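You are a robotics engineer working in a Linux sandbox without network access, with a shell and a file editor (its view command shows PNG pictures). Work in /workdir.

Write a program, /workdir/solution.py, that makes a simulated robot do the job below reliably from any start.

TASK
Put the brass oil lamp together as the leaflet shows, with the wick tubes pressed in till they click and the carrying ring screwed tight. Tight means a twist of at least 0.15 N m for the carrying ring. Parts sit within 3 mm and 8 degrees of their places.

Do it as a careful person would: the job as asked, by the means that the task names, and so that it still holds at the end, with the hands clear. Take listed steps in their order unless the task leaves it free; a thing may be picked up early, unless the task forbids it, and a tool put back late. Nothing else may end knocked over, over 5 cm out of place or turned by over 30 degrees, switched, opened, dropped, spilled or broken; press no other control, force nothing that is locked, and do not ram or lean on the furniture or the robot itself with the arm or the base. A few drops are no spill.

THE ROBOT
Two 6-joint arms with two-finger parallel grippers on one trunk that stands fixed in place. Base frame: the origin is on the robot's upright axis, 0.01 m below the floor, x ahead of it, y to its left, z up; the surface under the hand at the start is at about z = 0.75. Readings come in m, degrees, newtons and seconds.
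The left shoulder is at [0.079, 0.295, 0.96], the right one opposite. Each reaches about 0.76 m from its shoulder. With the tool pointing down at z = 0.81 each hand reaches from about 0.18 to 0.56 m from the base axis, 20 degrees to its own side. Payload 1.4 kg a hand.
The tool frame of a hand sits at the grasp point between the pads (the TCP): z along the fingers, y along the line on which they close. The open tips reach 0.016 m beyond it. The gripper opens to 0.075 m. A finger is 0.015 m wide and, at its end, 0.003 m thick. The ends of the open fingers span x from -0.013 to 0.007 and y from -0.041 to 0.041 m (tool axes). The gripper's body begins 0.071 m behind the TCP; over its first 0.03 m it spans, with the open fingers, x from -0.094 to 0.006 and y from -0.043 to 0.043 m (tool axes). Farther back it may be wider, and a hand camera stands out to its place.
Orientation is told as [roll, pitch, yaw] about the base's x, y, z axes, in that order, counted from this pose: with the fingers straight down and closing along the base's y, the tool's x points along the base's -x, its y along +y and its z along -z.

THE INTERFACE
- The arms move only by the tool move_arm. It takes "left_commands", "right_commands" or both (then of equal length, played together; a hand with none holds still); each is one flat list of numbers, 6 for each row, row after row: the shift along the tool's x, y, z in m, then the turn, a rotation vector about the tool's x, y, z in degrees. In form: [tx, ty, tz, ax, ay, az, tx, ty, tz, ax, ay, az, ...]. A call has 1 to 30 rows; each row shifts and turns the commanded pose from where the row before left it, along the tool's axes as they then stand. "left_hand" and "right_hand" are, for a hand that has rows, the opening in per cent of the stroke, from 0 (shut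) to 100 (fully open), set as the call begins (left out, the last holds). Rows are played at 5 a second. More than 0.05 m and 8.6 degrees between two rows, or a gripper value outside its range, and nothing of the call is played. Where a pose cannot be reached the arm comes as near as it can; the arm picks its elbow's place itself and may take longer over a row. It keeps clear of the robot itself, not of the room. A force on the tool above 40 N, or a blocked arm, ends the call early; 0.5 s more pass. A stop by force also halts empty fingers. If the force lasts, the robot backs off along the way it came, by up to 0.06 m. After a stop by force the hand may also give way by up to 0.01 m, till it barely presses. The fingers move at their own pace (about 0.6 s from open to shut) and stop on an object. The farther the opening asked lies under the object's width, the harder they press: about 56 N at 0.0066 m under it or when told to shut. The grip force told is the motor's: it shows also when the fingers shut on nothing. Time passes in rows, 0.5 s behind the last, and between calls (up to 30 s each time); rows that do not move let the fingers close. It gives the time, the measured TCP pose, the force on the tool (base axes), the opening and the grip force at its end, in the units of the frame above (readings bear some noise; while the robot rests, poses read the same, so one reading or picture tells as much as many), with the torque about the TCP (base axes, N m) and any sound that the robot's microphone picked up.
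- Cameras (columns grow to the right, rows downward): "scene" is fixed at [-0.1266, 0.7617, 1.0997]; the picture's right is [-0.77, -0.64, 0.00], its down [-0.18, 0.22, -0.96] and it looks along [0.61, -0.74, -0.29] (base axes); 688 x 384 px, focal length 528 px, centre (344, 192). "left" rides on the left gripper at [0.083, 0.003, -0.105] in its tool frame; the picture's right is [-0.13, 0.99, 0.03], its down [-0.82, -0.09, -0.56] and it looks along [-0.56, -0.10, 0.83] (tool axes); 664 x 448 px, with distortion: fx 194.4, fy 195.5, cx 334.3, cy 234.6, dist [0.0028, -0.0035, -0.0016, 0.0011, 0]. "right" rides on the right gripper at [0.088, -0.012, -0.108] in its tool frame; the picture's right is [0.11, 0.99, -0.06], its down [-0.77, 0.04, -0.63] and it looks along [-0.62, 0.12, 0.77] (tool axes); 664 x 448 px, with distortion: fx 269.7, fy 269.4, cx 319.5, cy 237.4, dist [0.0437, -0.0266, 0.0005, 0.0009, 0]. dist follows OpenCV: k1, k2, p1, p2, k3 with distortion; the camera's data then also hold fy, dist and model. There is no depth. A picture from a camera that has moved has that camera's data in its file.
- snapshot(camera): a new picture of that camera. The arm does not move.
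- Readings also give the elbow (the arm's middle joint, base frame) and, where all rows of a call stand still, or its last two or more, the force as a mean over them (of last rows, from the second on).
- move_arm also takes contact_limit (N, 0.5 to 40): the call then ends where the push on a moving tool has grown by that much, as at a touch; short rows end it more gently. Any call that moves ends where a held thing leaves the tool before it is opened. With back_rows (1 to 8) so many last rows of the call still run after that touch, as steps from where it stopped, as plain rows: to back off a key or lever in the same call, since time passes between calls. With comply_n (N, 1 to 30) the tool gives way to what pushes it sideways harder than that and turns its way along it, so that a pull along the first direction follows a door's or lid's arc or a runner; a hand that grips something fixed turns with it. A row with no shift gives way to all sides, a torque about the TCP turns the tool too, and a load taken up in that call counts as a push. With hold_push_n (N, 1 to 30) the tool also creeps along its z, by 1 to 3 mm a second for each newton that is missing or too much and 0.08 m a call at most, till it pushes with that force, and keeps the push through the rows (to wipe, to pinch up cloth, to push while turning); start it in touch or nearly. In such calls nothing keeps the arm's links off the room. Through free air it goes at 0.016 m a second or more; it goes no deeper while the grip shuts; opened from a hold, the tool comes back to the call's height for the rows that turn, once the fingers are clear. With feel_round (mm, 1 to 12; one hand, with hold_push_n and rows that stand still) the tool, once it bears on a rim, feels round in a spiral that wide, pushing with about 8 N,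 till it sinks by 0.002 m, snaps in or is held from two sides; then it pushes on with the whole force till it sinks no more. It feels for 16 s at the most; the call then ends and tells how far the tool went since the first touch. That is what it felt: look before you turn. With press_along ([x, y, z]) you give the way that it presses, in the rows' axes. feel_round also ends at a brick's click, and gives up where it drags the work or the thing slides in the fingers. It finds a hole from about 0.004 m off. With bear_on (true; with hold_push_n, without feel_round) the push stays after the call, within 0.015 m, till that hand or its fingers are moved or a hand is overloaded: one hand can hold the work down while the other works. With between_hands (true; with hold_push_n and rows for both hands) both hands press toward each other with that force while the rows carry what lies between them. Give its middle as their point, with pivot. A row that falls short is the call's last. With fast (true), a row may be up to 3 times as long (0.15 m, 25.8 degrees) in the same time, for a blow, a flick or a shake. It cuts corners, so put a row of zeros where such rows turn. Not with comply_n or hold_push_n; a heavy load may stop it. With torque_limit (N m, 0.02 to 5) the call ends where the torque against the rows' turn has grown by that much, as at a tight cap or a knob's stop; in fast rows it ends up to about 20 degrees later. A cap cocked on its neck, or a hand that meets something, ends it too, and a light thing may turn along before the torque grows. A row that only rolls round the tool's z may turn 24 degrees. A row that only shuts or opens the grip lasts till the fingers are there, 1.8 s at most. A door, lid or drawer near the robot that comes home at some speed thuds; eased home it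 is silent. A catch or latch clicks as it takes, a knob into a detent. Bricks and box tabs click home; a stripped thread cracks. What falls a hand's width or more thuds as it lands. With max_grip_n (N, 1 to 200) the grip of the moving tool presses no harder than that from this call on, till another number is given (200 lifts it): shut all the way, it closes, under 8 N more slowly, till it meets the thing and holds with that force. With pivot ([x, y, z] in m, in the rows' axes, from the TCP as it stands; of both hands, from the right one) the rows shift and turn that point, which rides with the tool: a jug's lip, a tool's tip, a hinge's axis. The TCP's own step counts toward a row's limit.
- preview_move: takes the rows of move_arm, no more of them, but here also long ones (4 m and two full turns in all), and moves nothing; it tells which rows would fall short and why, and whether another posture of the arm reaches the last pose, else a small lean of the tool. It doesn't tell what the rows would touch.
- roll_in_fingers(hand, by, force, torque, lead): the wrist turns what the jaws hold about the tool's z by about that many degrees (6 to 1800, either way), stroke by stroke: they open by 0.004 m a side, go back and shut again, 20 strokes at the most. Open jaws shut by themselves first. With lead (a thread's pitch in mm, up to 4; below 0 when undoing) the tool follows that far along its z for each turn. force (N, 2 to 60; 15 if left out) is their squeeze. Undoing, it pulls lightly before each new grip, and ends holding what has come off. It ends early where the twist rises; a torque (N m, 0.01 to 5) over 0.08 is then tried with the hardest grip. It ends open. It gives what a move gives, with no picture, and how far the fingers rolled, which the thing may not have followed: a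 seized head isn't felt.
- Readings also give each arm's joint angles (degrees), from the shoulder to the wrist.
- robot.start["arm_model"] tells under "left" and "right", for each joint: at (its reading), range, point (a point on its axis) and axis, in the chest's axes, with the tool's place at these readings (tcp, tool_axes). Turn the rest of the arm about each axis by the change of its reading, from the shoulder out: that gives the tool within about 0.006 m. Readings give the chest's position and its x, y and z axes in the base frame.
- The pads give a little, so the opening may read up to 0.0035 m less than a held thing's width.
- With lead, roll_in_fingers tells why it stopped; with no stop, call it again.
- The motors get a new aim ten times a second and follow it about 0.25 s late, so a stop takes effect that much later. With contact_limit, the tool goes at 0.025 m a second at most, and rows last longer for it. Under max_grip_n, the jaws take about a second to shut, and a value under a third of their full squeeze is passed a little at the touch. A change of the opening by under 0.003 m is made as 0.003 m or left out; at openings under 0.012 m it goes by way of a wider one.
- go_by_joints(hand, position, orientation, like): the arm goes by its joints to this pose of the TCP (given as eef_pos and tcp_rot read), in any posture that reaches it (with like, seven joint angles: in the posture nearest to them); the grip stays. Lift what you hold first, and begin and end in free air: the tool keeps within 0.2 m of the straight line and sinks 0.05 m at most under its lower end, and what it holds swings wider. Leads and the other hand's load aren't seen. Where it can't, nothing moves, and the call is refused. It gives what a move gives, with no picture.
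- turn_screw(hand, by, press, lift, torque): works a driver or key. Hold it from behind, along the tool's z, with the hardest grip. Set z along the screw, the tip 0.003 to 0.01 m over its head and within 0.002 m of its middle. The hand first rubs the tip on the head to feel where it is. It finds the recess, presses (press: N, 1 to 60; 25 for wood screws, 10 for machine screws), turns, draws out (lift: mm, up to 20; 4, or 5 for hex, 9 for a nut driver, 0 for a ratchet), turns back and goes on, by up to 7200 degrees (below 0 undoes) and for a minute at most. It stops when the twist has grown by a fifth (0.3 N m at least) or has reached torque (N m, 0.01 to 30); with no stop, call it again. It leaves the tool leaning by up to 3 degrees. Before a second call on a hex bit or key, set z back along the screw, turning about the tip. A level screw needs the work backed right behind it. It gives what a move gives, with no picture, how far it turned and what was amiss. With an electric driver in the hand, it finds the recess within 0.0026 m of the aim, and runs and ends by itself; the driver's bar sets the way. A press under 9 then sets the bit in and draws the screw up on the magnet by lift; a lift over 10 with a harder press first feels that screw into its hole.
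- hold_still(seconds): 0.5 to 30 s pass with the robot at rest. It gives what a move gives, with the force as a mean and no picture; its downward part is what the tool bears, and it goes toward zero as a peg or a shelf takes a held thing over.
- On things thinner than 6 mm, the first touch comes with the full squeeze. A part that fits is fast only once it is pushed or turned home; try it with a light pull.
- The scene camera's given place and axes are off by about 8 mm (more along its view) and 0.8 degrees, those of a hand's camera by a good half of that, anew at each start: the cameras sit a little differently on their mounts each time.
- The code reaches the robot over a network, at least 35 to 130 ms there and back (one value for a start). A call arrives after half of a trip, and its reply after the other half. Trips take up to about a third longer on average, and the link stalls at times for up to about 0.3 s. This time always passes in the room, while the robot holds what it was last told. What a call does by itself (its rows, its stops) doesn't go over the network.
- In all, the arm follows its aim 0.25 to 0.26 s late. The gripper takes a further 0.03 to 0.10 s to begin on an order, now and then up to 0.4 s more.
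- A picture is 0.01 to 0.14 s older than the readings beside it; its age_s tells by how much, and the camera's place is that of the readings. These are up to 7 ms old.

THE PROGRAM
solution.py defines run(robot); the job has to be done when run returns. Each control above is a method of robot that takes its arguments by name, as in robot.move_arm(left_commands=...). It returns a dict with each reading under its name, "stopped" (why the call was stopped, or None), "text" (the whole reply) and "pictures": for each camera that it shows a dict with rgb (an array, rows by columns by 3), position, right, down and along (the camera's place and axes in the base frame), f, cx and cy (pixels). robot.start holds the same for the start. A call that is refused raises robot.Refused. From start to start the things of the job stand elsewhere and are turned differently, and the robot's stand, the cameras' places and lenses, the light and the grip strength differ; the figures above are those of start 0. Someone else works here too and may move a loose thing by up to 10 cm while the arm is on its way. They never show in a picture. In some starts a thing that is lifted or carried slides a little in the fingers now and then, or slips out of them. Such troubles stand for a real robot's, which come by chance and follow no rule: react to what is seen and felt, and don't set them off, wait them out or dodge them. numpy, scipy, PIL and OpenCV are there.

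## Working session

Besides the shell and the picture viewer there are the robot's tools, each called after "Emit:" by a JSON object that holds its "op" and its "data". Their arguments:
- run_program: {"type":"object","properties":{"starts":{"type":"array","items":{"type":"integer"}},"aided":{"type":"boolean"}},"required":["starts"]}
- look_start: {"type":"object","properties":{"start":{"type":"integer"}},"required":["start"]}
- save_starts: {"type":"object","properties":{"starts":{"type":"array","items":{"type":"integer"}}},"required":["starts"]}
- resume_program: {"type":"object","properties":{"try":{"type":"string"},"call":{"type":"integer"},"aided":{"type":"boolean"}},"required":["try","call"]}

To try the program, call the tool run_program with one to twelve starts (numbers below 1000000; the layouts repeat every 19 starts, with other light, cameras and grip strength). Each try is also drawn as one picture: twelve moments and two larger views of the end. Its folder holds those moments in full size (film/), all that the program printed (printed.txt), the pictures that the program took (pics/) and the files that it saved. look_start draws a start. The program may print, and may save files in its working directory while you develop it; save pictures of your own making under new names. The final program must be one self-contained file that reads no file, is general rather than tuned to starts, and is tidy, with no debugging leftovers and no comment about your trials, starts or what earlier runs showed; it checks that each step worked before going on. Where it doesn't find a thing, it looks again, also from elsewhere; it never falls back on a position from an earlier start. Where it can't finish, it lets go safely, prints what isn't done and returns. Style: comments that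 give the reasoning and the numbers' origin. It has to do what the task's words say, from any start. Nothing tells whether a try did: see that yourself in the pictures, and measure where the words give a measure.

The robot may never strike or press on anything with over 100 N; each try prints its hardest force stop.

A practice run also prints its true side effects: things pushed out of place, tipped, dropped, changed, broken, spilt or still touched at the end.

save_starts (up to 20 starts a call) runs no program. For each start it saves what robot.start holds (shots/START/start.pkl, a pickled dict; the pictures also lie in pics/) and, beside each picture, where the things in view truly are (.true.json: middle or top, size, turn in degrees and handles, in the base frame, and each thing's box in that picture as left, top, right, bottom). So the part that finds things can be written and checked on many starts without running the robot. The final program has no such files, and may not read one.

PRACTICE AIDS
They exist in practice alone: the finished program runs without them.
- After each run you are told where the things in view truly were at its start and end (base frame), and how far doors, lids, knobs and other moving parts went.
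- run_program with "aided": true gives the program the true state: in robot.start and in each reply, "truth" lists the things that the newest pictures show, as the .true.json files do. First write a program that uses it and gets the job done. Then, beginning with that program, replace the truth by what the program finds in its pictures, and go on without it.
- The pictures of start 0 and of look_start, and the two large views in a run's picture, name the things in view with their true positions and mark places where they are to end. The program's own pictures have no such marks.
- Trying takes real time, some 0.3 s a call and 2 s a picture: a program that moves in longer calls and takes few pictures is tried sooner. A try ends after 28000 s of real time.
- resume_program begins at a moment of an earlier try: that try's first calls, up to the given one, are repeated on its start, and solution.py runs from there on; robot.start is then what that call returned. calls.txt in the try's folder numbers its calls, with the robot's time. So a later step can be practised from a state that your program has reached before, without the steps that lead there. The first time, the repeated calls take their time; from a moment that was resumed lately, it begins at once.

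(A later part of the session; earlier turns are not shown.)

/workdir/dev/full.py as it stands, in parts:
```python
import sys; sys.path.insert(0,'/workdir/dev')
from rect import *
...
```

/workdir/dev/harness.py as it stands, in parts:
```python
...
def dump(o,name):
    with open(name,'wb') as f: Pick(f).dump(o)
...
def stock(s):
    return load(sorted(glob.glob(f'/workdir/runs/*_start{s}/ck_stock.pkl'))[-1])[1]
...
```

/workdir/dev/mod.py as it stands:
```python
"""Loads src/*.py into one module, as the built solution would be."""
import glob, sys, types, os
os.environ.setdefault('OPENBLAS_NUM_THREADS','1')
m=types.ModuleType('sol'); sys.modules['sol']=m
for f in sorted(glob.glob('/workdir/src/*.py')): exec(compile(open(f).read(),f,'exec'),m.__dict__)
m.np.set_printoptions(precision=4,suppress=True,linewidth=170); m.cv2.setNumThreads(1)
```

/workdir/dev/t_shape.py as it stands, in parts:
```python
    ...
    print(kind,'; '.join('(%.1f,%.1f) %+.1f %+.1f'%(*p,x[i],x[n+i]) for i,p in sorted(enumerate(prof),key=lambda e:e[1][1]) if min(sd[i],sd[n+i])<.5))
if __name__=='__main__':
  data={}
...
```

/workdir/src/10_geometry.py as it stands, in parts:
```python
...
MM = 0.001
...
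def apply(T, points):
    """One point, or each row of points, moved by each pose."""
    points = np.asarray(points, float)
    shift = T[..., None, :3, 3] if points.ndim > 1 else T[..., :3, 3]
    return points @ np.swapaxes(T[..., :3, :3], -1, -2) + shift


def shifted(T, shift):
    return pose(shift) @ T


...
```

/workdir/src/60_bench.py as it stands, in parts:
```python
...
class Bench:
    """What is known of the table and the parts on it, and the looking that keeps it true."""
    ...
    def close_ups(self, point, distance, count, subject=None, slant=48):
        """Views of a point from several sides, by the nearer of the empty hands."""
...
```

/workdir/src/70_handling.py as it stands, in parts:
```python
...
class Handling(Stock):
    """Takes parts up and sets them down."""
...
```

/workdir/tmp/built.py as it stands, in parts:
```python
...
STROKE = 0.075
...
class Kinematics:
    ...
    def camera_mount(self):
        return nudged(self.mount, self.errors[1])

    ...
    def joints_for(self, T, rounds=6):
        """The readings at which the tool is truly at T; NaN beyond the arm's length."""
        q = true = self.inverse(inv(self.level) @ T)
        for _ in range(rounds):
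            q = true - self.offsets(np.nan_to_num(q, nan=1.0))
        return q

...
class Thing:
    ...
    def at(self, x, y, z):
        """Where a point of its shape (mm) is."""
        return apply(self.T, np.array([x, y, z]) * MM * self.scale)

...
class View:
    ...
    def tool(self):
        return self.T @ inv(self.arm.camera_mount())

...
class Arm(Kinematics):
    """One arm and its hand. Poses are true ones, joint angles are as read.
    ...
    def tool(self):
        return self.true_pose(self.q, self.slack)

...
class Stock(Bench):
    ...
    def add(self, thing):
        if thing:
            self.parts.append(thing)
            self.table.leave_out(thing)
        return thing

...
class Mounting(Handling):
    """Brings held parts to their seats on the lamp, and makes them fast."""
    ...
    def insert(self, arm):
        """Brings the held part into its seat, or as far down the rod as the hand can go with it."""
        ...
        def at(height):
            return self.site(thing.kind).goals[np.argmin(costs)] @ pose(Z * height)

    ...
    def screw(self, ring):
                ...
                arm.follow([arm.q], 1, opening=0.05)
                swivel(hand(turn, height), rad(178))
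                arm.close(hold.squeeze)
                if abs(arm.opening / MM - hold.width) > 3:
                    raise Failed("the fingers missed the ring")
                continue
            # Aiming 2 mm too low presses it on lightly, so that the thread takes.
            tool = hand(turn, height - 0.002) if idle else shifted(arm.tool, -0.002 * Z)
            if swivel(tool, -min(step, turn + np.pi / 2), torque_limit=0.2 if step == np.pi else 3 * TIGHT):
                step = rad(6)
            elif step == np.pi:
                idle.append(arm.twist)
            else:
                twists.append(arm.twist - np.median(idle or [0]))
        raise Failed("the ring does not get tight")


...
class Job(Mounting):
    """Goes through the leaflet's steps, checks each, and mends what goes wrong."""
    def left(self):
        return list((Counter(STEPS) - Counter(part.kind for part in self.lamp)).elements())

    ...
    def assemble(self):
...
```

Emit:
{"op": "run_program", "data": {"starts": [31,33,35,37,19,22]}}

```text
start 31: the program ran to its end; ended at 672 s after 261 calls; force stops 0; side effects: none; picture: runs/040_start31/film.png
truly, at the start (base frame, m): lamp foot middle [0.529, 0.039, 0.849], turned -84.0 degrees; brass baluster middle [0.67, -0.036, 0.769], turned -103.0 degrees; drip dish middle [0.563, 0.255, 0.756], turned -121.0 degrees; ribbed ball middle [0.368, 0.12, 0.757], turned 11.0 degrees; four-spout oil font middle [0.417, -0.166, 0.765], turned -7.0 degrees; font lid middle [0.58, -0.152, 0.757], turned -179.0 degrees; snuffer cap middle [0.312, 0.388, 0.76], turned 51.0 degrees; snuffer cap middle [0.487, 0.453, 0.76], turned 119.0 degrees; snuffer cap middle [0.3, 0.326, 0.76], turned 8.0 degrees; snuffer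 cap middle [0.361, -0.038, 0.76], turned 119.0 degrees; shade arm middle [0.726, -0.092, 0.768], turned 178.0 degrees; brass shield middle [0.443, -0.292, 0.789], turned -90.0 degrees; brass shield middle [0.502, -0.29, 0.789], turned -178.0 degrees; wick tube middle [0.506, 0.374, 0.755], turned 127.0 degrees; wick tube middle [0.599, 0.371, 0.755], turned -23.0 degrees; wick tube middle [0.35, 0.068, 0.755], turned 71.0 degrees
truly, at the end (base frame, m): lamp foot middle [0.529, 0.039, 0.849], turned -84.0 degrees; brass baluster middle [0.67, -0.036, 0.769], turned -103.0 degrees; drip dish middle [0.563, 0.255, 0.756], turned -121.0 degrees; ribbed ball middle [0.368, 0.12, 0.757], turned 11.0 degrees; four-spout oil font middle [0.501, -0.424, 0.765], turned -15.0 degrees; font lid middle [0.58, -0.152, 0.757], turned -179.0 degrees; snuffer cap middle [0.323, 0.478, 0.76], turned 61.0 degrees; snuffer cap middle [0.487, 0.453, 0.76], turned 119.0 degrees; snuffer cap middle [0.3, 0.326, 0.76], turned 8.0 degrees; snuffer cap middle [0.361, -0.038, 0.76], turned 119.0 degrees; shade arm middle [0.726, -0.092, 0.768], turned 178.0 degrees; brass shield middle [0.443, -0.292, 0.789], turned -90.0 degrees; brass shield middle [0.502, -0.29, 0.789], turned -178.0 degrees; wick tube middle [0.506, 0.374, 0.755], turned 127.0 degrees; wick tube middle [0.599, 0.371, 0.755], turned -23.0 degrees; wick tube middle [0.35, 0.068, 0.755], turned 71.0 degrees
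setback: no room to look from
setback: no free way for the left arm
setback: no free way for the left arm
setback: no free way for the left arm
setback: no free way for the left arm
setback: no free way for the left arm
setback: no free way for the left arm
given up, since no free way for the left arm; not done: foot, baluster, dish, ball, font, tube, tube, tube, tube, cap, cap, cap, cap, lid, arm, ring, shield, shield

start 33: the program ran to its end; ended at 1978 s after 1182 calls; force stops 0; side effects: none; picture: runs/040_start33/film.png
truly, at the start (base frame, m): lamp foot middle [0.466, 0.017, 0.84], turned -89.0 degrees; brass baluster middle [0.597, 0.005, 0.76], turned -157.0 degrees; drip dish middle [0.487, 0.241, 0.748], turned -67.0 degrees; ribbed ball middle [0.437, 0.335, 0.749], turned -149.0 degrees; four-spout oil font middle [0.427, -0.194, 0.756], turned 113.0 degrees; font lid middle [0.317, -0.083, 0.749], turned -123.0 degrees; snuffer cap middle [0.33, 0.478, 0.751], turned -128.0 degrees; snuffer cap middle [0.496, 0.152, 0.751], turned -135.0 degrees; snuffer cap middle [0.522, 0.303, 0.745], turned -9.0 degrees; snuffer cap middle [0.431, 0.165, 0.751], turned 158.0 degrees; shade arm middle [0.709, -0.063, 0.759], turned -145.0 degrees; brass shield middle [0.497, -0.319, 0.78], turned -173.0 degrees; brass shield middle [0.556, -0.313, 0.78], turned -77.0 degrees; wick tube middle [0.502, 0.346, 0.746], turned 131.0 degrees; wick tube middle [0.205, 0.234, 0.746], turned 176.0 degrees; wick tube middle [0.354, 0.08, 0.746], turned 175.0 degrees
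truly, at the end (base frame, m): lamp foot middle [0.38, -0.06, 0.84], turned -92.0 degrees; brass baluster middle [0.379, -0.06, 0.788], turned -162.0 degrees; drip dish middle [0.38, -0.06, 0.82], turned -115.0 degrees; ribbed ball middle [0.38, -0.06, 0.841], turned -156.0 degrees; four-spout oil font middle [0.379, -0.06, 0.87], turned 123.0 degrees; font lid middle [0.38, -0.06, 0.9], turned -125.0 degrees; snuffer cap middle [0.393, 0.0, 0.907], turned 146.0 degrees; snuffer cap middle [0.367, -0.12, 0.907], turned -168.0 degrees; snuffer cap middle [0.319, -0.047, 0.907], turned 99.0 degrees; snuffer cap middle [0.439, -0.072, 0.907], turned 146.0 degrees; shade arm middle [0.38, -0.059, 0.907], turned -58.0 degrees; brass shield middle [0.33, 0.021, 0.924], turned 120.0 degrees; brass shield middle [0.429, -0.14, 0.924], turned -60.0 degrees; wick tube middle [0.366, -0.119, 0.89], turned 152.0 degrees; wick tube middle [0.32, -0.047, 0.89], turned 31.0 degrees; wick tube middle [0.392, 0.0, 0.89], turned 166.0 degrees
the lamp is put together

start 35: the program ran to its end; ended at 1678 s after 863 calls; force stops 0; side effects: none; picture: runs/040_start35/film.png
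truly, at the start (base frame, m): lamp foot middle [0.496, -0.051, 0.849], turned -10.0 degrees; brass baluster middle [0.32, -0.087, 0.77], turned 50.0 degrees; drip dish middle [0.512, 0.196, 0.758], turned 43.0 degrees; ribbed ball middle [0.324, -0.248, 0.759], turned 114.0 degrees; four-spout oil font middle [0.453, -0.238, 0.766], turned -93.0 degrees; font lid middle [0.65, -0.15, 0.759], turned 89.0 degrees; snuffer cap middle [0.548, 0.095, 0.762], turned -105.0 degrees; snuffer cap middle [0.428, 0.304, 0.762], turned -4.0 degrees; snuffer cap middle [0.569, 0.159, 0.755], turned -122.0 degrees; snuffer cap middle [0.371, -0.025, 0.762], turned -52.0 degrees; shade arm middle [0.644, -0.358, 0.769], turned 89.0 degrees; brass shield middle [0.388, -0.38, 0.79], turned -60.0 degrees; brass shield middle [0.436, -0.347, 0.79], turned 27.0 degrees; wick tube middle [0.475, 0.118, 0.756], turned 11.0 degrees; wick tube middle [0.285, 0.131, 0.756], turned 0.0 degrees; wick tube middle [0.516, 0.081, 0.756], turned 65.0 degrees
truly, at the end (base frame, m): lamp foot middle [0.382, -0.081, 0.849], turned 3.0 degrees; brass baluster middle [0.383, -0.081, 0.797], turned 49.0 degrees; drip dish middle [0.382, -0.081, 0.83], turned -3.0 degrees; ribbed ball middle [0.382, -0.082, 0.85], turned 115.0 degrees; four-spout oil font middle [0.382, -0.081, 0.879], turned -58.0 degrees; font lid middle [0.65, -0.15, 0.759], turned 89.0 degrees; snuffer cap middle [0.548, 0.095, 0.762], turned -105.0 degrees; snuffer cap middle [0.569, 0.159, 0.755], turned -122.0 degrees; snuffer cap middle [0.403, 0.072, 0.762], turned -39.0 degrees; shade arm middle [0.644, -0.358, 0.769], turned 89.0 degrees; brass shield middle [0.388, -0.38, 0.79], turned -60.0 degrees; brass shield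 middle [0.436, -0.347, 0.79], turned 27.0 degrees; wick tube middle [0.368, -0.14, 0.899], turned -168.0 degrees; wick tube middle [0.441, -0.095, 0.899], turned 105.0 degrees; wick tube middle [0.516, 0.081, 0.756], turned 65.0 degrees; wick tube middle [0.396, -0.023, 0.899], turned 167.0 degrees
setback: the baluster is no longer where it was
setback: no free way for the left arm
setback: no free way for the left arm
setback: no free way for the left arm
setback: no free way for the left arm
setback: no free way for the left arm
setback: the tube is not put in
setback: no free way for the left arm
setback: no free way for the left arm
setback: no free way for the left arm
setback: no free way for the left arm
setback: no free way for the left arm
setback: no free way for the left arm
setback: no free way for the left arm
setback: no free way for the left arm
given up, since no free way for the left arm; not done: tube, cap, cap, cap, cap, lid, arm, ring, shield, shield

start 37: the program ran to its end; ended at 2624 s after 1396 calls; force stops 0; side effects: none; picture: runs/040_start37/film.png
truly, at the start (base frame, m): lamp foot middle [0.462, 0.01, 0.85], turned -97.0 degrees; brass baluster middle [0.513, 0.124, 0.771], turned 0.0 degrees; drip dish middle [0.504, 0.226, 0.759], turned -69.0 degrees; ribbed ball middle [0.325, 0.041, 0.76], turned 178.0 degrees; four-spout oil font middle [0.375, -0.174, 0.768], turned 6.0 degrees; font lid middle [0.478, 0.315, 0.76], turned 48.0 degrees; snuffer cap middle [0.52, 0.213, 0.767], turned -86.0 degrees; snuffer cap middle [0.642, 0.128, 0.763], turned -67.0 degrees; snuffer cap middle [0.604, 0.256, 0.763], turned 41.0 degrees; snuffer cap middle [0.267, 0.156, 0.763], turned 58.0 degrees;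 shade arm middle [0.532, -0.157, 0.77], turned -94.0 degrees; brass shield middle [0.405, -0.368, 0.791], turned -46.0 degrees; brass shield middle [0.451, -0.333, 0.791], turned -144.0 degrees; wick tube middle [0.426, 0.263, 0.757], turned 81.0 degrees; wick tube middle [0.44, 0.115, 0.757], turned -48.0 degrees; wick tube middle [0.599, 0.201, 0.757], turned -101.0 degrees
truly, at the end (base frame, m): lamp foot middle [0.342, -0.069, 0.85], turned -129.0 degrees; brass baluster middle [0.342, -0.069, 0.798], turned -38.0 degrees; drip dish middle [0.342, -0.069, 0.83], turned -167.0 degrees; ribbed ball middle [0.342, -0.069, 0.85], turned -129.0 degrees; four-spout oil font middle [0.342, -0.069, 0.879], turned 41.0 degrees; font lid middle [0.342, -0.069, 0.908], turned -10.0 degrees; snuffer cap middle [0.401, -0.074, 0.915], turned -58.0 degrees; snuffer cap middle [0.282, -0.065, 0.915], turned -126.0 degrees; snuffer cap middle [0.346, -0.009, 0.915], turned -8.0 degrees; snuffer cap middle [0.337, -0.129, 0.915], turned 2.0 degrees; shade arm middle [0.342, -0.069, 0.915], turned -50.0 degrees; brass shield middle [0.282, 0.002, 0.932], turned -49.0 degrees; brass shield middle [0.401, -0.14, 0.932], turned -49.0 degrees; wick tube middle [0.401, -0.074, 0.899], turned 106.0 degrees; wick tube middle [0.346, -0.01, 0.899], turned 94.0 degrees; carrying ring middle [0.342, -0.069, 0.962], turned 77.0 degrees
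setback: the baluster is no longer where it was
setback: the left arm was stopped: stopped in row 6 (left hand): the held thing left the tool; the commanded pose is now the measured one
setback: no free way for the left arm
setback: no free way for the left arm
setback: no free way for the left arm
setback: no free way for the left arm
setback: no free way for the left arm
setback: no free way for the left arm
the lamp is put together

start 19: the program ran to its end; ended at 1630 s after 863 calls; force stops 0; side effects: none; picture: runs/040_start19/film.png
truly, at the start (base frame, m): lamp foot middle [0.554, 0.048, 0.853], turned -158.0 degrees; brass baluster middle [0.279, 0.345, 0.772], turned 50.0 degrees; drip dish middle [0.586, 0.191, 0.76], turned -63.0 degrees; ribbed ball middle [0.494, -0.131, 0.761], turned 19.0 degrees; four-spout oil font middle [0.391, -0.046, 0.768], turned 2.0 degrees; font lid middle [0.416, 0.102, 0.761], turned 131.0 degrees; snuffer cap middle [0.382, 0.313, 0.779], turned 157.0 degrees; snuffer cap middle [0.458, 0.282, 0.763], turned 122.0 degrees; snuffer cap middle [0.468, 0.142, 0.763], turned -43.0 degrees; snuffer cap middle [0.264, 0.268, 0.763], turned -4.0 degrees; shade arm middle [0.587, -0.116, 0.771], turned -131.0 degrees; brass shield middle [0.442, -0.346, 0.793], turned -165.0 degrees; brass shield middle [0.5, -0.336, 0.793], turned -171.0 degrees; wick tube middle [0.459, 0.32, 0.758], turned 0.0 degrees; wick tube middle [0.537, 0.332, 0.758], turned 144.0 degrees; wick tube middle [0.446, 0.465, 0.758], turned 26.0 degrees
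truly, at the end (base frame, m): lamp foot middle [0.371, -0.139, 0.853], turned 168.0 degrees; brass baluster middle [0.301, 0.33, 0.772], turned 8.0 degrees; drip dish middle [0.586, 0.191, 0.76], turned -63.0 degrees; ribbed ball middle [0.478, -0.247, 0.761], turned -7.0 degrees; four-spout oil font middle [0.452, -0.471, 0.768], turned 15.0 degrees; font lid middle [0.416, 0.102, 0.761], turned 131.0 degrees; snuffer cap middle [0.354, 0.304, 0.779], turned 154.0 degrees; snuffer cap middle [0.458, 0.282, 0.763], turned 122.0 degrees; snuffer cap middle [0.468, 0.142, 0.763], turned -43.0 degrees; snuffer cap middle [0.264, 0.268, 0.763], turned -4.0 degrees; shade arm middle [0.587, -0.116, 0.771], turned -131.0 degrees; brass shield middle [0.442, -0.346, 0.793], turned -165.0 degrees; brass shield middle [0.5, -0.336, 0.793], turned -171.0 degrees; wick tube middle [0.459, 0.32, 0.758], turned 0.0 degrees; wick tube middle [0.537, 0.332, 0.758], turned 144.0 degrees; wick tube middle [0.446, 0.465, 0.758], turned 26.0 degrees
setback: no place to watch from
setback: no place to watch from
setback: no place to watch from
setback: the baluster is not put in
setback: no place to watch from
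setback: no place to watch from
setback: no place to watch from
setback: the baluster is not put in
setback: no place to watch from
setback: no place to watch from
setback: no place to watch from
setback: the baluster is not put in
setback: no place to watch from
setback: no place to watch from
setback: no place to watch from
setback: the baluster is not put in
setback: no place to watch from
setback: no place to watch from
setback: no place to watch from
setback: the baluster is not put in
setback: no place to watch from
setback: no place to watch from
setback: no place to watch from
setback: the baluster is not put in
setback: no place to watch from
setback: no place to watch from
setback: no place to watch from
setback: the baluster is not put in
given up, since the baluster is not put in; not done: baluster, dish, ball, font, tube, tube, tube, tube, cap, cap, cap, cap, lid, arm, ring, shield, shield

start 22: the program ran to its end; ended at 625 s after 234 calls; force stops 0; side effects: none; picture: runs/040_start22/film.png
truly, at the start (base frame, m): lamp foot middle [0.538, -0.064, 0.846], turned -79.0 degrees; brass baluster middle [0.585, 0.253, 0.767], turned 116.0 degrees; drip dish middle [0.567, 0.097, 0.754], turned -102.0 degrees; ribbed ball middle [0.577, -0.185, 0.755], turned -34.0 degrees; four-spout oil font middle [0.402, -0.254, 0.763], turned -171.0 degrees; font lid middle [0.339, 0.205, 0.755], turned 155.0 degrees; snuffer cap middle [0.532, 0.127, 0.772], turned 1.0 degrees; snuffer cap middle [0.586, 0.095, 0.763], turned -36.0 degrees; snuffer cap middle [0.423, 0.09, 0.758], turned -10.0 degrees; snuffer cap middle [0.492, 0.151, 0.758], turned 145.0 degrees; shade arm middle [0.733, -0.365, 0.765], turned 50.0 degrees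; brass shield middle [0.44, -0.395, 0.787], turned 9.0 degrees; brass shield middle [0.497, -0.379, 0.787], turned -164.0 degrees; wick tube middle [0.603, 0.185, 0.753], turned -176.0 degrees; wick tube middle [0.406, -0.028, 0.753], turned 1.0 degrees; wick tube middle [0.321, -0.089, 0.753], turned -58.0 degrees
truly, at the end (base frame, m): lamp foot middle [0.538, -0.064, 0.846], turned -79.0 degrees; brass baluster middle [0.585, 0.253, 0.767], turned 116.0 degrees; drip dish middle [0.567, 0.097, 0.754], turned -102.0 degrees; ribbed ball middle [0.577, -0.185, 0.755], turned -34.0 degrees; four-spout oil font middle [0.402, -0.254, 0.763], turned -171.0 degrees; font lid middle [0.339, 0.205, 0.755], turned 155.0 degrees; snuffer cap middle [0.479, 0.1, 0.758], turned -43.0 degrees; snuffer cap middle [0.586, 0.095, 0.763], turned -36.0 degrees; snuffer cap middle [0.423, 0.09, 0.758], turned -10.0 degrees; snuffer cap middle [0.492, 0.151, 0.758], turned 145.0 degrees; shade arm middle [0.733, -0.365, 0.765], turned 50.0 degrees; brass shield middle [0.44, -0.395, 0.787], turned 9.0 degrees; brass shield middle [0.497, -0.379, 0.787], turned -164.0 degrees; wick tube middle [0.603, 0.185, 0.753], turned -176.0 degrees; wick tube middle [0.406, -0.028, 0.753], turned 1.0 degrees; wick tube middle [0.321, -0.089, 0.753], turned -58.0 degrees
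setback: no free way for the left arm
setback: no free way for the left arm
setback: no free way for the left arm
setback: no free way for the left arm
setback: no free way for the left arm
setback: no free way for the left arm
setback: no free way for the left arm
given up, since no free way for the left arm; not done: foot, baluster, dish, ball, font, tube, tube, tube, tube, cap, cap, cap, cap, lid, arm, ring, shield, shield
```

```bash
cd /workdir && cat src/45_space.py && grep -n "def balls" -B1 -A28 src/20_kinematics.py && diff tmp/src_039/45_space.py src/45_space.py; diff tmp/src_039/20_kinematics.py src/20_kinematics.py; ls runs/040_start22; tail -5 runs/040_start22/calls.txt | cut -c1-400; grep -n "PARK =" src/*.py
```

```text
# ---------------------------------------------------------------- planning

class Space:
    """The room that one arm has, with its present load, among points and over the table."""

    ROOMY = 0.025   # kept in travel: a moving arm cuts corners by up to 15 mm
    APART = 0.018   # the robot stops an arm that comes within about 0.03 m of the other

    def __init__(self, arm, points, floor, load, other_postures):
        self.arm, self.floor = arm, floor
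        self.tree = cKDTree(points, balanced_tree=False)
        self.load = np.zeros((0, 4)) if load is None else np.c_[load, np.full(len(load), MM)]
        other = arm.rig.other(arm)
        centres, radii = other.balls(other_postures, hand_balls(other.opening))
        shell = unit(np.delete(grid(*[(-1, 0, 1)] * 3), 13, 0))
        self.other = cKDTree((centres[..., None, :] + radii[:, None, None] * shell).reshape(-1, 3))

    def distance(self, points, limit):
        return np.minimum(self.tree.query(points, distance_upper_bound=limit)[0],
                          self.other.query(points, distance_upper_bound=limit + self.APART)[0] - self.APART)

    def clearance(self, q, opening=None, enough=ROOMY):
        """The least gap at each of these postures; gaps over enough are not told apart. In travel,
        height counts for a third, which keeps the hand over any part that is not yet known."""
        hand = np.vstack([hand_balls(self.arm.opening if opening is None else opening), self.load])
        centres, radii = self.arm.balls(q, hand)
        gaps = np.empty(centres.shape[:-1])
        for kind in (radii < 0.008, radii >= 0.008):
            gaps[..., kind] = self.distance(centres[..., kind, :], radii[kind].max() + enough)
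        height = (centres[..., 2] - radii - self.floor) / (3 if enough == self.ROOMY else 1)
        return np.minimum(np.minimum(gaps - radii, height).min(-1), enough)

    def passable(self, start, goal, opening):
        """Whether a sweep is free. Where an end is tight, the gap has to grow away from it."""
        count = 2 * len(self.arm.sweep(start, goal)) + 1
        shares = (1 - np.cos(np.linspace(0, np.pi, count))) / 2
        path = start + np.outer(shares, goal - start)
        if self.clearance(path[count // 6::count // 3], opening, 0.002).min() <= 0:
            return False
        gaps, way = self.clearance(path, opening), 0.015 * (count - 5) * shares
        ends, ways = gaps[[[0], [-1]]], np.array([way, way[::-1]])
        wanted = np.minimum(ends + 0.4 * ways, np.maximum(ends, 0.004) + 0.12 * ways).min(0)
        return np.all(gaps >= np.minimum(0.8 * self.ROOMY, wanted - 0.2 * np.abs(wanted)))

    def stopovers(self, goal, opening, scatter):
        """Free postures that a route may lead through: raised ones, and some scattered round its ends."""
        start = self.arm.q
        lifts = [(0, -a, b, a - b - c, 0, 0) for a, b, c in
                 ((.12, 0, 0), (.25, -.05, 0), (.3, .3, 0), (.4, -.2, .3), (.7, .3, .1), (.7, -.1, .5), (0, -.4, .3))]
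        nodes = [start + share * (goal - start) + lift for share in (0, 0.5, 1) for lift in lifts]
        nodes += [end + scatter * np.random.randn(6) for end in (start, goal) for _ in range(60) if scatter]
        nodes = np.clip(nodes, np.maximum(self.arm.low + 0.03, [-9, -0.6, 0.5, -9, -9, -9]), self.arm.high - 0.03)
        return nodes[self.clearance(nodes, opening) >= 0.8 * self.ROOMY]

    def route(self, goal, opening, scatter):
        """The postures through which to sweep to a goal; None if it is blocked."""
        nodes = np.vstack([self.arm.q, goal, self.stopovers(goal, opening, scatter), PARK])
        lengths = norm((nodes[:, None] - nodes) * JOINT_COST, axis=2) + 0.05
        free = set()
        for _ in range(3 * len(nodes)):
            total, before = sparse.csgraph.dijkstra(lengths, indices=0, return_predecessors=True)
            if np.isinf(total[1]):
                break
            chain = [1]
            while chain[0]:
                chain.insert(0, before[chain[0]])
            for a, b in zip(chain, chain[1:]):
                if (a, b) not in free and not self.passable(nodes[a], nodes[b], opening):
                    lengths[a, b] = np.inf
                    break
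                free.add((a, b))
            else:
                return nodes[chain]
        return None

    def paced(self, path, opening):
        """Spreads a path over more rows where it is tight, since a slow arm keeps to it better."""
        fine = np.linspace(np.vstack([self.arm.q, path[:-1]]), path, 5, axis=1)[:, 1:].reshape(-1, 6)
        rows = np.cumsum(0.2 * self.ROOMY / np.clip(self.clearance(fine, opening), 0.2 * self.ROOMY, 0.8 * self.ROOMY))
        marks = np.linspace(0, rows[-1], round(rows[-1]) + 1)[1:]
        return np.transpose([np.interp(marks, rows, joint) for joint in fine.T])

    def travel(self, goal, opening=None, scatter=0):
        """Goes to a posture, and sets the fingers at whichever end has more room for them.
        Tells whether there was a way."""
        arm = self.arm
        under_way = max(opening or arm.opening, arm.opening,
                        key=lambda width: self.clearance(np.array([arm.q, goal]), width).min().round(3))
        stops = self.route(goal, under_way, scatter)
        if stops is None:
            return False
        path = self.paced(np.vstack([arm.sweep(a, b) for a, b in zip(stops, stops[1:])]), under_way)
        waiting = [arm.q] * 3 * int(under_way < arm.opening - 0.005 and self.clearance(arm.q) < 0.8 * self.ROOMY)
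        arm.anchor()
        arm.follow(np.vstack(waiting + [path]), 2, opening=opening if opening == under_way else None)
        if opening and abs(opening - under_way) > 0.002:
            arm.follow([arm.q], 1, opening=opening)
        return True
142-
143:    def balls(self, q, hand):
144-        """Centres and radii of the hand's balls, and of some more that fill the links."""
145-        points, axes, T = self.chain(q + self.offsets(q))
146-        shoulder, elbow, fore, wrist = (points[..., k:k + 1, :] for k in (1, 2, 3, 4))
147-        crank = elbow + self.CRANK * unit(self.CRANK * (fore - elbow) + self.FORE * cross(fore - elbow, axes[..., 2:3, :]))
148-        links = [shoulder + np.linspace(0.55, 1, 4)[:, None] * (elbow - shoulder),
149-                 crank + np.linspace(0.15, 1, 6)[:, None] * (fore - crank), wrist - 0.055 * self.sign * axes[..., 4:5, :]]
150-        centres = np.concatenate([apply(T, hand[:, :3])] + links, -2)
151-        return apply(self.level, centres), np.r_[hand[:, 3], np.full(11, 0.047)]
6a7
>     APART = 0.018   # the robot stops an arm that comes within about 0.03 m of the other
8c9
<     def __init__(self, arm, points, floor, load, other_posture):
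---
>     def __init__(self, arm, points, floor, load, other_postures):
13c14
<         centres, radii = other.balls(other_posture, hand_balls(other.opening))
---
>         centres, radii = other.balls(other_postures, hand_balls(other.opening))
15c16
<         self.other = cKDTree((centres[:, None] + radii[:, None, None] * shell).reshape(-1, 3))
---
>         self.other = cKDTree((centres[..., None, :] + radii[:, None, None] * shell).reshape(-1, 3))
19c20
<                           self.other.query(points, distance_upper_bound=limit + 0.01)[0] - 0.01)
---
>                           self.other.query(points, distance_upper_bound=limit + self.APART)[0] - self.APART)
146,148c146,149
<         shares = np.linspace(0, 1, 7)[:, None]
<         elbow, fore, wrist = (points[..., k:k + 1, :] for k in (2, 3, 4))
<         links = [elbow + shares * (fore - elbow), wrist - 0.055 * self.sign * axes[..., 4:5, :]]
---
>         shoulder, elbow, fore, wrist = (points[..., k:k + 1, :] for k in (1, 2, 3, 4))
>         crank = elbow + self.CRANK * unit(self.CRANK * (fore - elbow) + self.FORE * cross(fore - elbow, axes[..., 2:3, :]))
>         links = [shoulder + np.linspace(0.55, 1, 4)[:, None] * (elbow - shoulder),
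>                  crank + np.linspace(0.15, 1, 6)[:, None] * (fore - crank), wrist - 0.055 * self.sign * axes[..., 4:5, :]]
150c151
<         return apply(self.level, centres), np.r_[hand[:, 3], np.full(8, 0.045)]
---
>         return apply(self.level, centres), np.r_[hand[:, 3], np.full(11, 0.047)]
calls.txt
film
film.png
pics
printed.txt
solution.py
230 586.8 s go_by_joints
231 592.2 s move_arm
232 592.2 s snapshot
233 619.9 s go_by_joints
234 624.6 s move_arm
src/20_kinematics.py:6:PARK = rad([-38, -5, 97, 78, 90, 0])   # high and to the arm's own side
```

View /workdir/runs/040_start22/film.png

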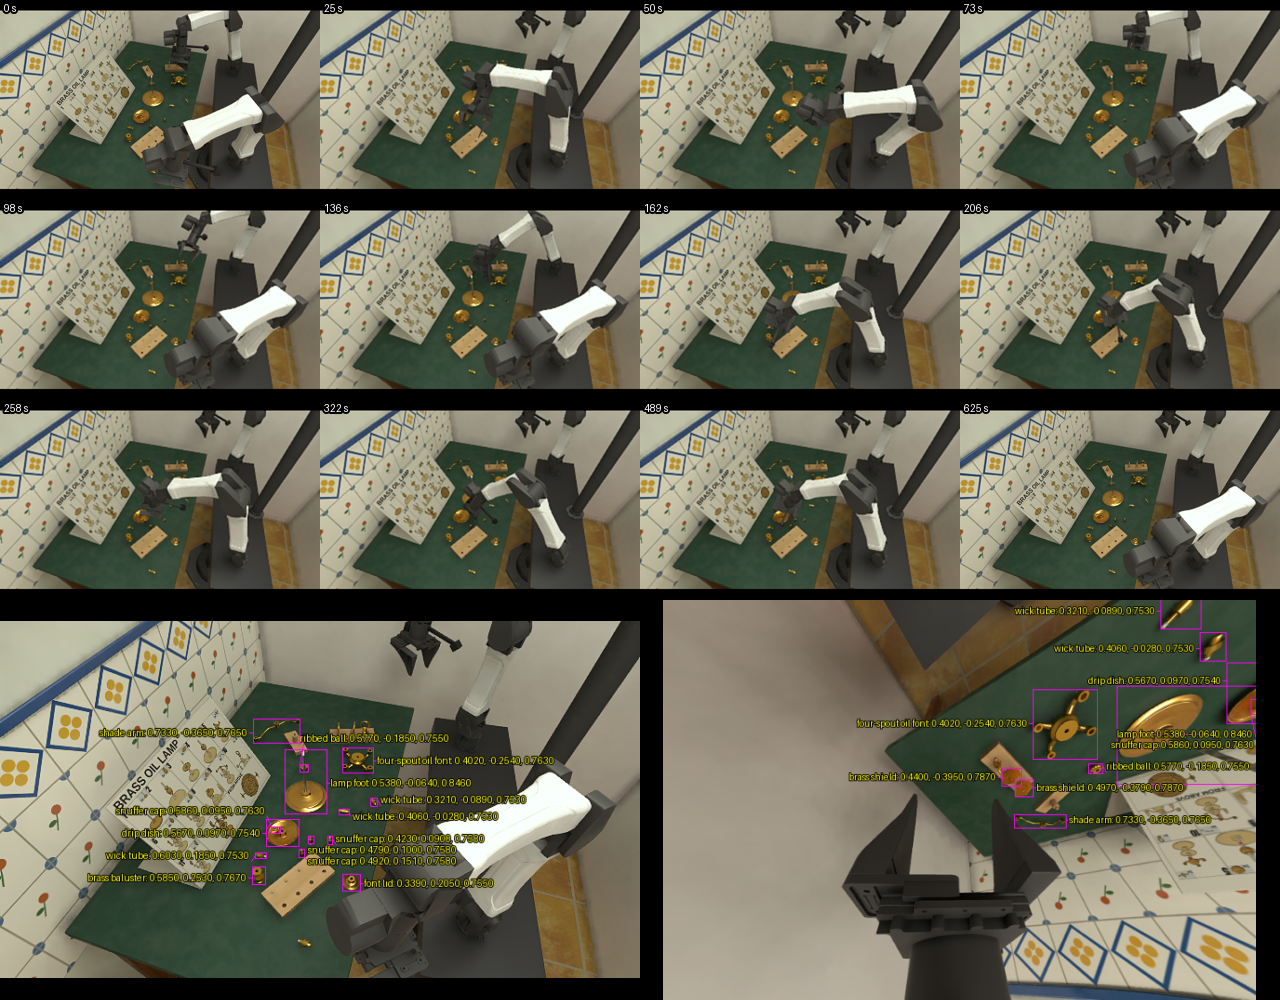

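```bash
cd /workdir && cat dev/harness.py && cat src/65_grips.py | sed -n 60,200p; ls runs/037_start3/*.pkl | head -8; ls runs/037_start0/ck*
```

```text
import mod; from sol import *; import sys, sol, pickle, time, traceback, os
import resource,ctypes
trim=ctypes.CDLL(None).malloc_trim
class Proxy:
    def __init__(s,robot,n=0): s._r=robot; s.n=n; s.start=robot.start; s.Refused=robot.Refused; s.last=robot.start; s.truth=robot.start.get('truth'); s.f=open('replies.pkl','ab')
    def __getattr__(s,name):
        f=getattr(s._r,name)
        def g(**k):
            r=f(**k); s.n+=1
            if 'left_eef_pos' in r: s.last=r
            if r.get('truth'): s.truth=r['truth']
            pickle.dump((s.n,name,k,{a:b for a,b in r.items() if a!='pictures'}),s.f); s.f.flush()
            odd={a:b for a,b in r.items() if not a.startswith(('left_','right_','chest','time_s','text','pictures','truth','arm_model','taken','left joints allow','right joints allow')) and b is not None}
            if odd: log('   ',name,odd)
            return r
        return g
P=[None]
def log(*a):
    p=P[0]
    with open('log.txt','a') as f: print('%d %.0fs'%(p.n,p.last['time_s']) if p else '',*a,file=f)
sol.log=log
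def begin(robot):
    P[0]=Proxy(robot); return P[0]
class Pick(pickle.Pickler):
    def persistent_id(s,o): return 'robot' if isinstance(o,Proxy) else None
class Unpick(pickle.Unpickler):
    def persistent_load(s,i): return P[0]
def dump(o,name):
    with open(name,'wb') as f: Pick(f).dump(o)
def _view(d):
    v=View.__new__(View); v.__dict__.update(d); return v
def _set(v,d): v.__dict__.update(d)
class Light(Pick):
    def reducer_override(s,o):
        if isinstance(o,Landmarks): return type(None),()
        if isinstance(o,View): return _view,({k:x for k,x in o.__dict__.items() if k not in('colour','bare','descriptors','bearings','blur')},)
        return NotImplemented
def light(o,name):
    with open('d_%04d_%s.pkl'%(P[0].n if P[0] else 0,name),'wb') as f: Light(f).dump(o)
sol.dump=light
def lload(name):
    o=load(name); views=o[0] if isinstance(o,tuple) else o
    for v in views:
        if hasattr(v.arm,'table_colour'): v.classify()
    return o
def load(name):
    o=Unpick(open(name,'rb')).load()
    if isinstance(o,tuple) and len(o)==2 and isinstance(o[1],Job): o[1].__dict__={'unconfirmed':set(),'unfastened':None,**o[1].__dict__}
    return o
sol.checkpoint=checkpoint
def resume(robot,path):
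    begin(robot); n,o=load('/workdir/runs/'+path); P[0].n=n; return o
def replies(p):
    R=[];f=open(p,'rb')
    try:
        while 1: R.append(pickle.load(f))
    except EOFError: return R
import glob
def cal(s):
    return load(sorted(glob.glob(f'/workdir/runs/*_start{s}/ck_cal.pkl'))[-1])[1]
STARTS=(0,2,3,5,10,11,14,15,16,17,18)
def stock(s):
    return load(sorted(glob.glob(f'/workdir/runs/*_start{s}/ck_stock.pkl'))[-1])[1]
def job(robot,path):
    j=resume(robot,path); j.__class__=Job; j.rig.robot=P[0]; J[0]=j; return j
J=[None]
def guarded(f):
    def run(robot):
        try: f(robot)
        except Exception as e:
            log('CRASH',repr(e),[f'{os.path.basename(x.filename)}:{x.lineno}' for x in traceback.extract_tb(e.__traceback__)])
            if J[0]: checkpoint(J[0],'crash')
    return run
import fcntl
G=[]
def gate(n=4):
    """at most n programs in the memory-hungry stage; leaves at checkpoint 'stock'"""
    import select
    while not G:
        for k in range(n):
            f=open(f'/workdir/tmp/gate{k}','w')
            try: fcntl.flock(f,fcntl.LOCK_EX|fcntl.LOCK_NB); G.append(f); break
            except OSError: f.close()
        else: select.select([],[],[],2)
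import json
def reviews(run,j,a,b):
    """the views of a run's snapshots a..b, rebuilt with job j's calibration"""
    out=[]; files=iter(sorted(glob.glob(f'/workdir/runs/{run}/pics/*.png'),key=lambda f:int(os.path.basename(f).split('_')[0]))[3:])
    for n,name,k,r in replies(f'/workdir/runs/{run}/replies.pkl'):
        if n>b: break
        if name=='snapshot': f=next(files)
        if 'left_eef_pos' in r and n>a-8:
            for arm in j.arms:
                q=arm.q; arm.read(r); arm.slack=np.where(abs(arm.q-q)>.01,np.sign(arm.q-q),arm.slack)
        if n>=a and name=='snapshot':
            c=k['camera']; assert c in f
            pic=dict(json.load(open(f[:-3]+'json')),rgb=cv2.imread(f)[...,::-1])
            class R:
                def snapshot(s,camera): return {'pictures':{c:pic}}
            j.rig.robot=R(); out.append(j.rig.look(j.arms[c=='right'])); out[-1].n=n
    return out


def comfort(space, tools, costs, opening, before, after, count):
    """Adds to costs that of bringing the tool to each pose from the like one in before, and on toward
    that in after; inf where it cannot be. Only so many of the most promising are looked at."""
    arm, total = space.arm, np.full(len(tools), np.inf)
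    T = np.stack([tools, (3 * tools + before) / 4, before, after], 1)
    q = arm.inverse(T[:, :3]) - arm.errors[0]
    aloft = apply(tools, np.vstack([PALM.lumps[0], CAMERA.lumps[1]]))[..., 2].min(1) > space.floor
    rough = np.where(aloft & (arm.leeway(q).min(1) > -0.15), costs + strain(arm, q).max(1), np.inf)
    order = np.argsort(rough)[:min(count, np.isfinite(rough).sum())]
    for some in np.array_split(order, len(order) // 30 + 1):
        q = arm.joints_for(T[some], 3)
        within = arm.leeway(q[:, :3]).min(1) > 0.03
        some, q = some[within], np.where(np.isnan(q), q[:, :1], q)[within]
        gaps = space.clearance(q, opening, 0.008)
        tight = ((0.008 - gaps) / 0.018).sum(1) + np.where(gaps.min(1) < 0.5 * MM, np.inf, 0)
        total[some] = costs[some] + tight + strain(arm, q[:, :3]).max(1) + 0.5 * np.cos(q[:, 0, 4]) ** 2
    return total


def picking(space, thing, hold, tools, costs):
    tools = thing.T @ tools
    return comfort(space, tools, costs, opening_for(hold), tools @ pose(-0.04 * Z), shifted(tools, 0.04 * Z),
                   400 + len(tools) // 10)


def headroom(in_hand):
    """How far the rod can come through a held part before it nears the palm."""
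    return PALM.first_hit(in_hand[:3, 3], apply(in_hand, [Z]), 0.007)[0]


def placing(space, site, width, in_hand):
    """The cost of bringing a held part to each goal of a site."""
    drop = max(0, site.rod - headroom(in_hand))
    tools = site.goals @ inv(in_hand)
    costs = site.costs + (drop / 0.02) ** 2 + np.zeros(len(tools))
    if site.rise:   # the hand's own camera should see the part go in
        eyes, mouths = apply(tools, space.arm.mount[:3, 3]), apply(site.goals, Z * site.mouth)
        sight = mouths + Z * site.rise + np.linspace(0.15, 0.9, 15)[:, None, None] * (eyes - mouths)
        costs += 2.5 * (space.distance(sight, 0.01).min(0) < 0.006)
    above, tools = shifted(tools, Z * (site.rise + 0.022)), shifted(tools, Z * drop)
    return comfort(space, tools, costs, width + LET_GO, above, tools @ pose(-0.04 * Z), 80)


def best_grip(thing, site, here, there, fine):
    """The cheapest grip for one arm, given its room at the part's place and at the site; or None."""
    best = Grip(None, None, None, None, np.inf)
    for hold in HOLDS[thing.kind]:
        if hold.cost < best.cost and (hold.cost < 5 or site.rise == 0):   # makeshift holds are for the table only
            tools, costs = grips_on(thing, hold, fine)
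            if thing.kind == "ring" and site.rise:   # at this lean the wrist stands over it, and can turn it
                costs[np.abs(tools[:, 2, 0] + np.sin(rad(hold.lean))) > 0.1] = np.inf
            costs = picking(here, thing, hold, tools, costs)
            tried = set()
            for k in itertools.takewhile(lambda k: costs[k] < best.cost and len(tried) < 80, np.argsort(costs)):
                in_hand = squeezed(thing, hold, tools[k])
                way = tuple(np.round(in_hand[:3, [0, 2] if thing.kind in FOLD else 2].ravel() * 16))
                if way not in tried:
                    tried.add(way)
                    total = costs[k] + placing(there, site, hold.width * MM, in_hand)
                    if total.min() < best.cost:
                        best = Grip(here.arm, hold, tools[k], np.argmin(total), total.min())
    return best if best.arm else None
runs/037_start3/ck_01.pkl
runs/037_start3/ck_02.pkl
runs/037_start3/ck_03.pkl
runs/037_start3/ck_04.pkl
runs/037_start3/ck_05.pkl
runs/037_start3/ck_06.pkl
runs/037_start3/ck_07.pkl
runs/037_start3/ck_08.pkl
runs/037_start0/ck_01.pkl
runs/037_start0/ck_02.pkl
runs/037_start0/ck_03.pkl
runs/037_start0/ck_04.pkl
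runs/037_start0/ck_05.pkl
runs/037_start0/ck_06.pkl
runs/037_start0/ck_07.pkl
runs/037_start0/ck_08.pkl
runs/037_start0/ck_09.pkl
runs/037_start0/ck_10.pkl
runs/037_start0/ck_11.pkl
runs/037_start0/ck_12.pkl
runs/037_start0/ck_13.pkl
runs/037_start0/ck_14.pkl
runs/037_start0/ck_15.pkl
runs/037_start0/ck_16.pkl
runs/037_start0/ck_17.pkl
runs/037_start0/ck_18.pkl
runs/037_start0/ck_cal.pkl
runs/037_start0/ck_stock.pkl
```

```bash
cd /workdir && cat > dev/t_dry.py <<'EOF'
"""Planning-only dry run of the whole job from a stock checkpoint: ideal arms, no pictures."""
import sys; sys.path.insert(0,'/workdir/dev')
from harness import *
import types
VERB=[False]; LOG=[]
def lg(*a):
    LOG.append(' '.join(map(str,a)))
    if VERB[0] or str(a[0]) in('SETBACK','RETRY'): print(*a,flush=True)
sol.log=lg; sol.show=sol.dump=sol.checkpoint=lambda *a,**k:None
sol.print=lambda *a:None
NOISE=np.array([.003,.004,.004,.004,.005,.005])
def follow(s,path,rest=1,opening=None,**o):
    path=np.vstack([s.q,path]); moves=np.ptp(path,axis=0)>.003
    s.q=path[-1]+moves*NOISE*np.random.randn(6)*.6
    if opening is not None and opening>0: s.opening=min(opening,STROKE)
    if s.held: s.held.T=s.tool@s.held.in_hand
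    if 'torque_limit' in o:
        s.strokes=getattr(s,'strokes',0)+1; s.twist=.3*(s.strokes>4); return s.strokes==4
    return False
def trim_(s,point,goal,*a,**k):
    q=s.joints_for(shifted(s.tool,goal-apply(s.tool,point)))
    if np.isfinite(q).all(): s.q=q; s.slack*=0
    if s.held: s.held.T=s.tool@s.held.in_hand
    return True
W=[0]
def close(s,sq,opening=0.): s.squeeze=sq; s.opening=opening or W[0]
def push(s,*a): s.rig.heard.add('snap')
Arm.follow=follow; Arm.trim=trim_; Arm.close=close; Arm.push=push; Arm.anchor=lambda s:None; Arm.weigh=lambda s,g:None
Bench.look=lambda s,arm: types.SimpleNamespace(place=apply(arm.tool,arm.camera_mount()[:3,3]),arm=arm)
Handling.refit=lambda *a:None; Mounting.measure=lambda *a:None; Job.seated=lambda *a:1; Handling.draw_out=lambda *a:None
sol.fit=lambda *a,**k:None
def inspect(s): s.doubted=[]; return s.close_ups(s.lamp[0].at(0,0,130),.27,4,s.lamp[0],70)
Job.inspect=inspect
take=Handling.take
def take_(s,thing,grip,views): W[0]=grip.hold.width*MM*thing.scale; take(s,thing,grip,views)
Handling.take=take_
def fresh(s):
    j=stock(s); j.__class__=Job; j.doubted=[]; j.rig.heard=set()
    for a in j.arms: a.slack=np.zeros(6)
    return j
if __name__=='__main__':
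    for s in map(int,sys.argv[1:]):
        j=fresh(s); t=time.process_time(); np.random.seed(int(os.environ.get('SEED',0)))
        try: j.assemble()
        except Exception as e: print('  ',repr(e),[f'{os.path.basename(x.filename)}:{x.lineno}' for x in traceback.extract_tb(e.__traceback__)][-5:]); dump((0,j),f'/workdir/tmp/dry{s}.pkl')
        print('layout',s,'left',len(j.left()),'cpu',int(time.process_time()-t),flush=True)
EOF
for s in $(seq 0 18); do ls runs/*_start$s/ck_stock.pkl | tail -1; done | xargs; (timeout 550 python dev/t_dry.py 3 &  timeout 550 python dev/t_dry.py 0; wait)
```

```text
runs/037_start0/ck_stock.pkl runs/039_start1/ck_stock.pkl runs/039_start2/ck_stock.pkl runs/037_start3/ck_stock.pkl runs/038_start4/ck_stock.pkl runs/037_start5/ck_stock.pkl runs/038_start6/ck_stock.pkl runs/039_start7/ck_stock.pkl runs/038_start8/ck_stock.pkl runs/039_start9/ck_stock.pkl runs/039_start10/ck_stock.pkl runs/039_start11/ck_stock.pkl runs/039_start12/ck_stock.pkl runs/039_start13/ck_stock.pkl runs/028_start14/ck_stock.pkl runs/039_start15/ck_stock.pkl runs/028_start16/ck_stock.pkl runs/039_start17/ck_stock.pkl runs/038_start18/ck_stock.pkl
SETBACK no free way for the left arm 
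RETRY no place to watch from
RETRY no place to watch from
RETRY no place to watch from
SETBACK the baluster is not put in 
SETBACK no free way for the left arm 
RETRY no place to watch from
RETRY no place to watch from
RETRY no place to watch from
SETBACK the baluster is not put in 
RETRY no place to watch from
RETRY no place to watch from
RETRY no place to watch from
SETBACK the baluster is not put in 
SETBACK no free way for the left arm 
RETRY no place to watch from
RETRY no place to watch from
RETRY no place to watch from
SETBACK the baluster is not put in 
RETRY no place to watch from
RETRY no place to watch from
RETRY no place to watch from
SETBACK the baluster is not put in 
RETRY no place to watch from
RETRY no place to watch from
RETRY no place to watch from
SETBACK the baluster is not put in 
SETBACK no free way for the left arm 
RETRY no place to watch from
RETRY no place to watch from
RETRY no place to watch from
SETBACK the baluster is not put in 
   Failed('the baluster is not put in') ['t_dry.py:44', '75_job.py:234', '75_job.py:218', '75_job.py:76']
layout 0 left 17 cpu 96
SETBACK no free way for the left arm 
SETBACK no free way for the left arm 
SETBACK no free way for the left arm 
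   Failed('no free way for the left arm') ['70_handling.py:185', 't_dry.py:35', '70_handling.py:71', '70_handling.py:26', '60_bench.py:89']
layout 3 left 18 cpu 157
```

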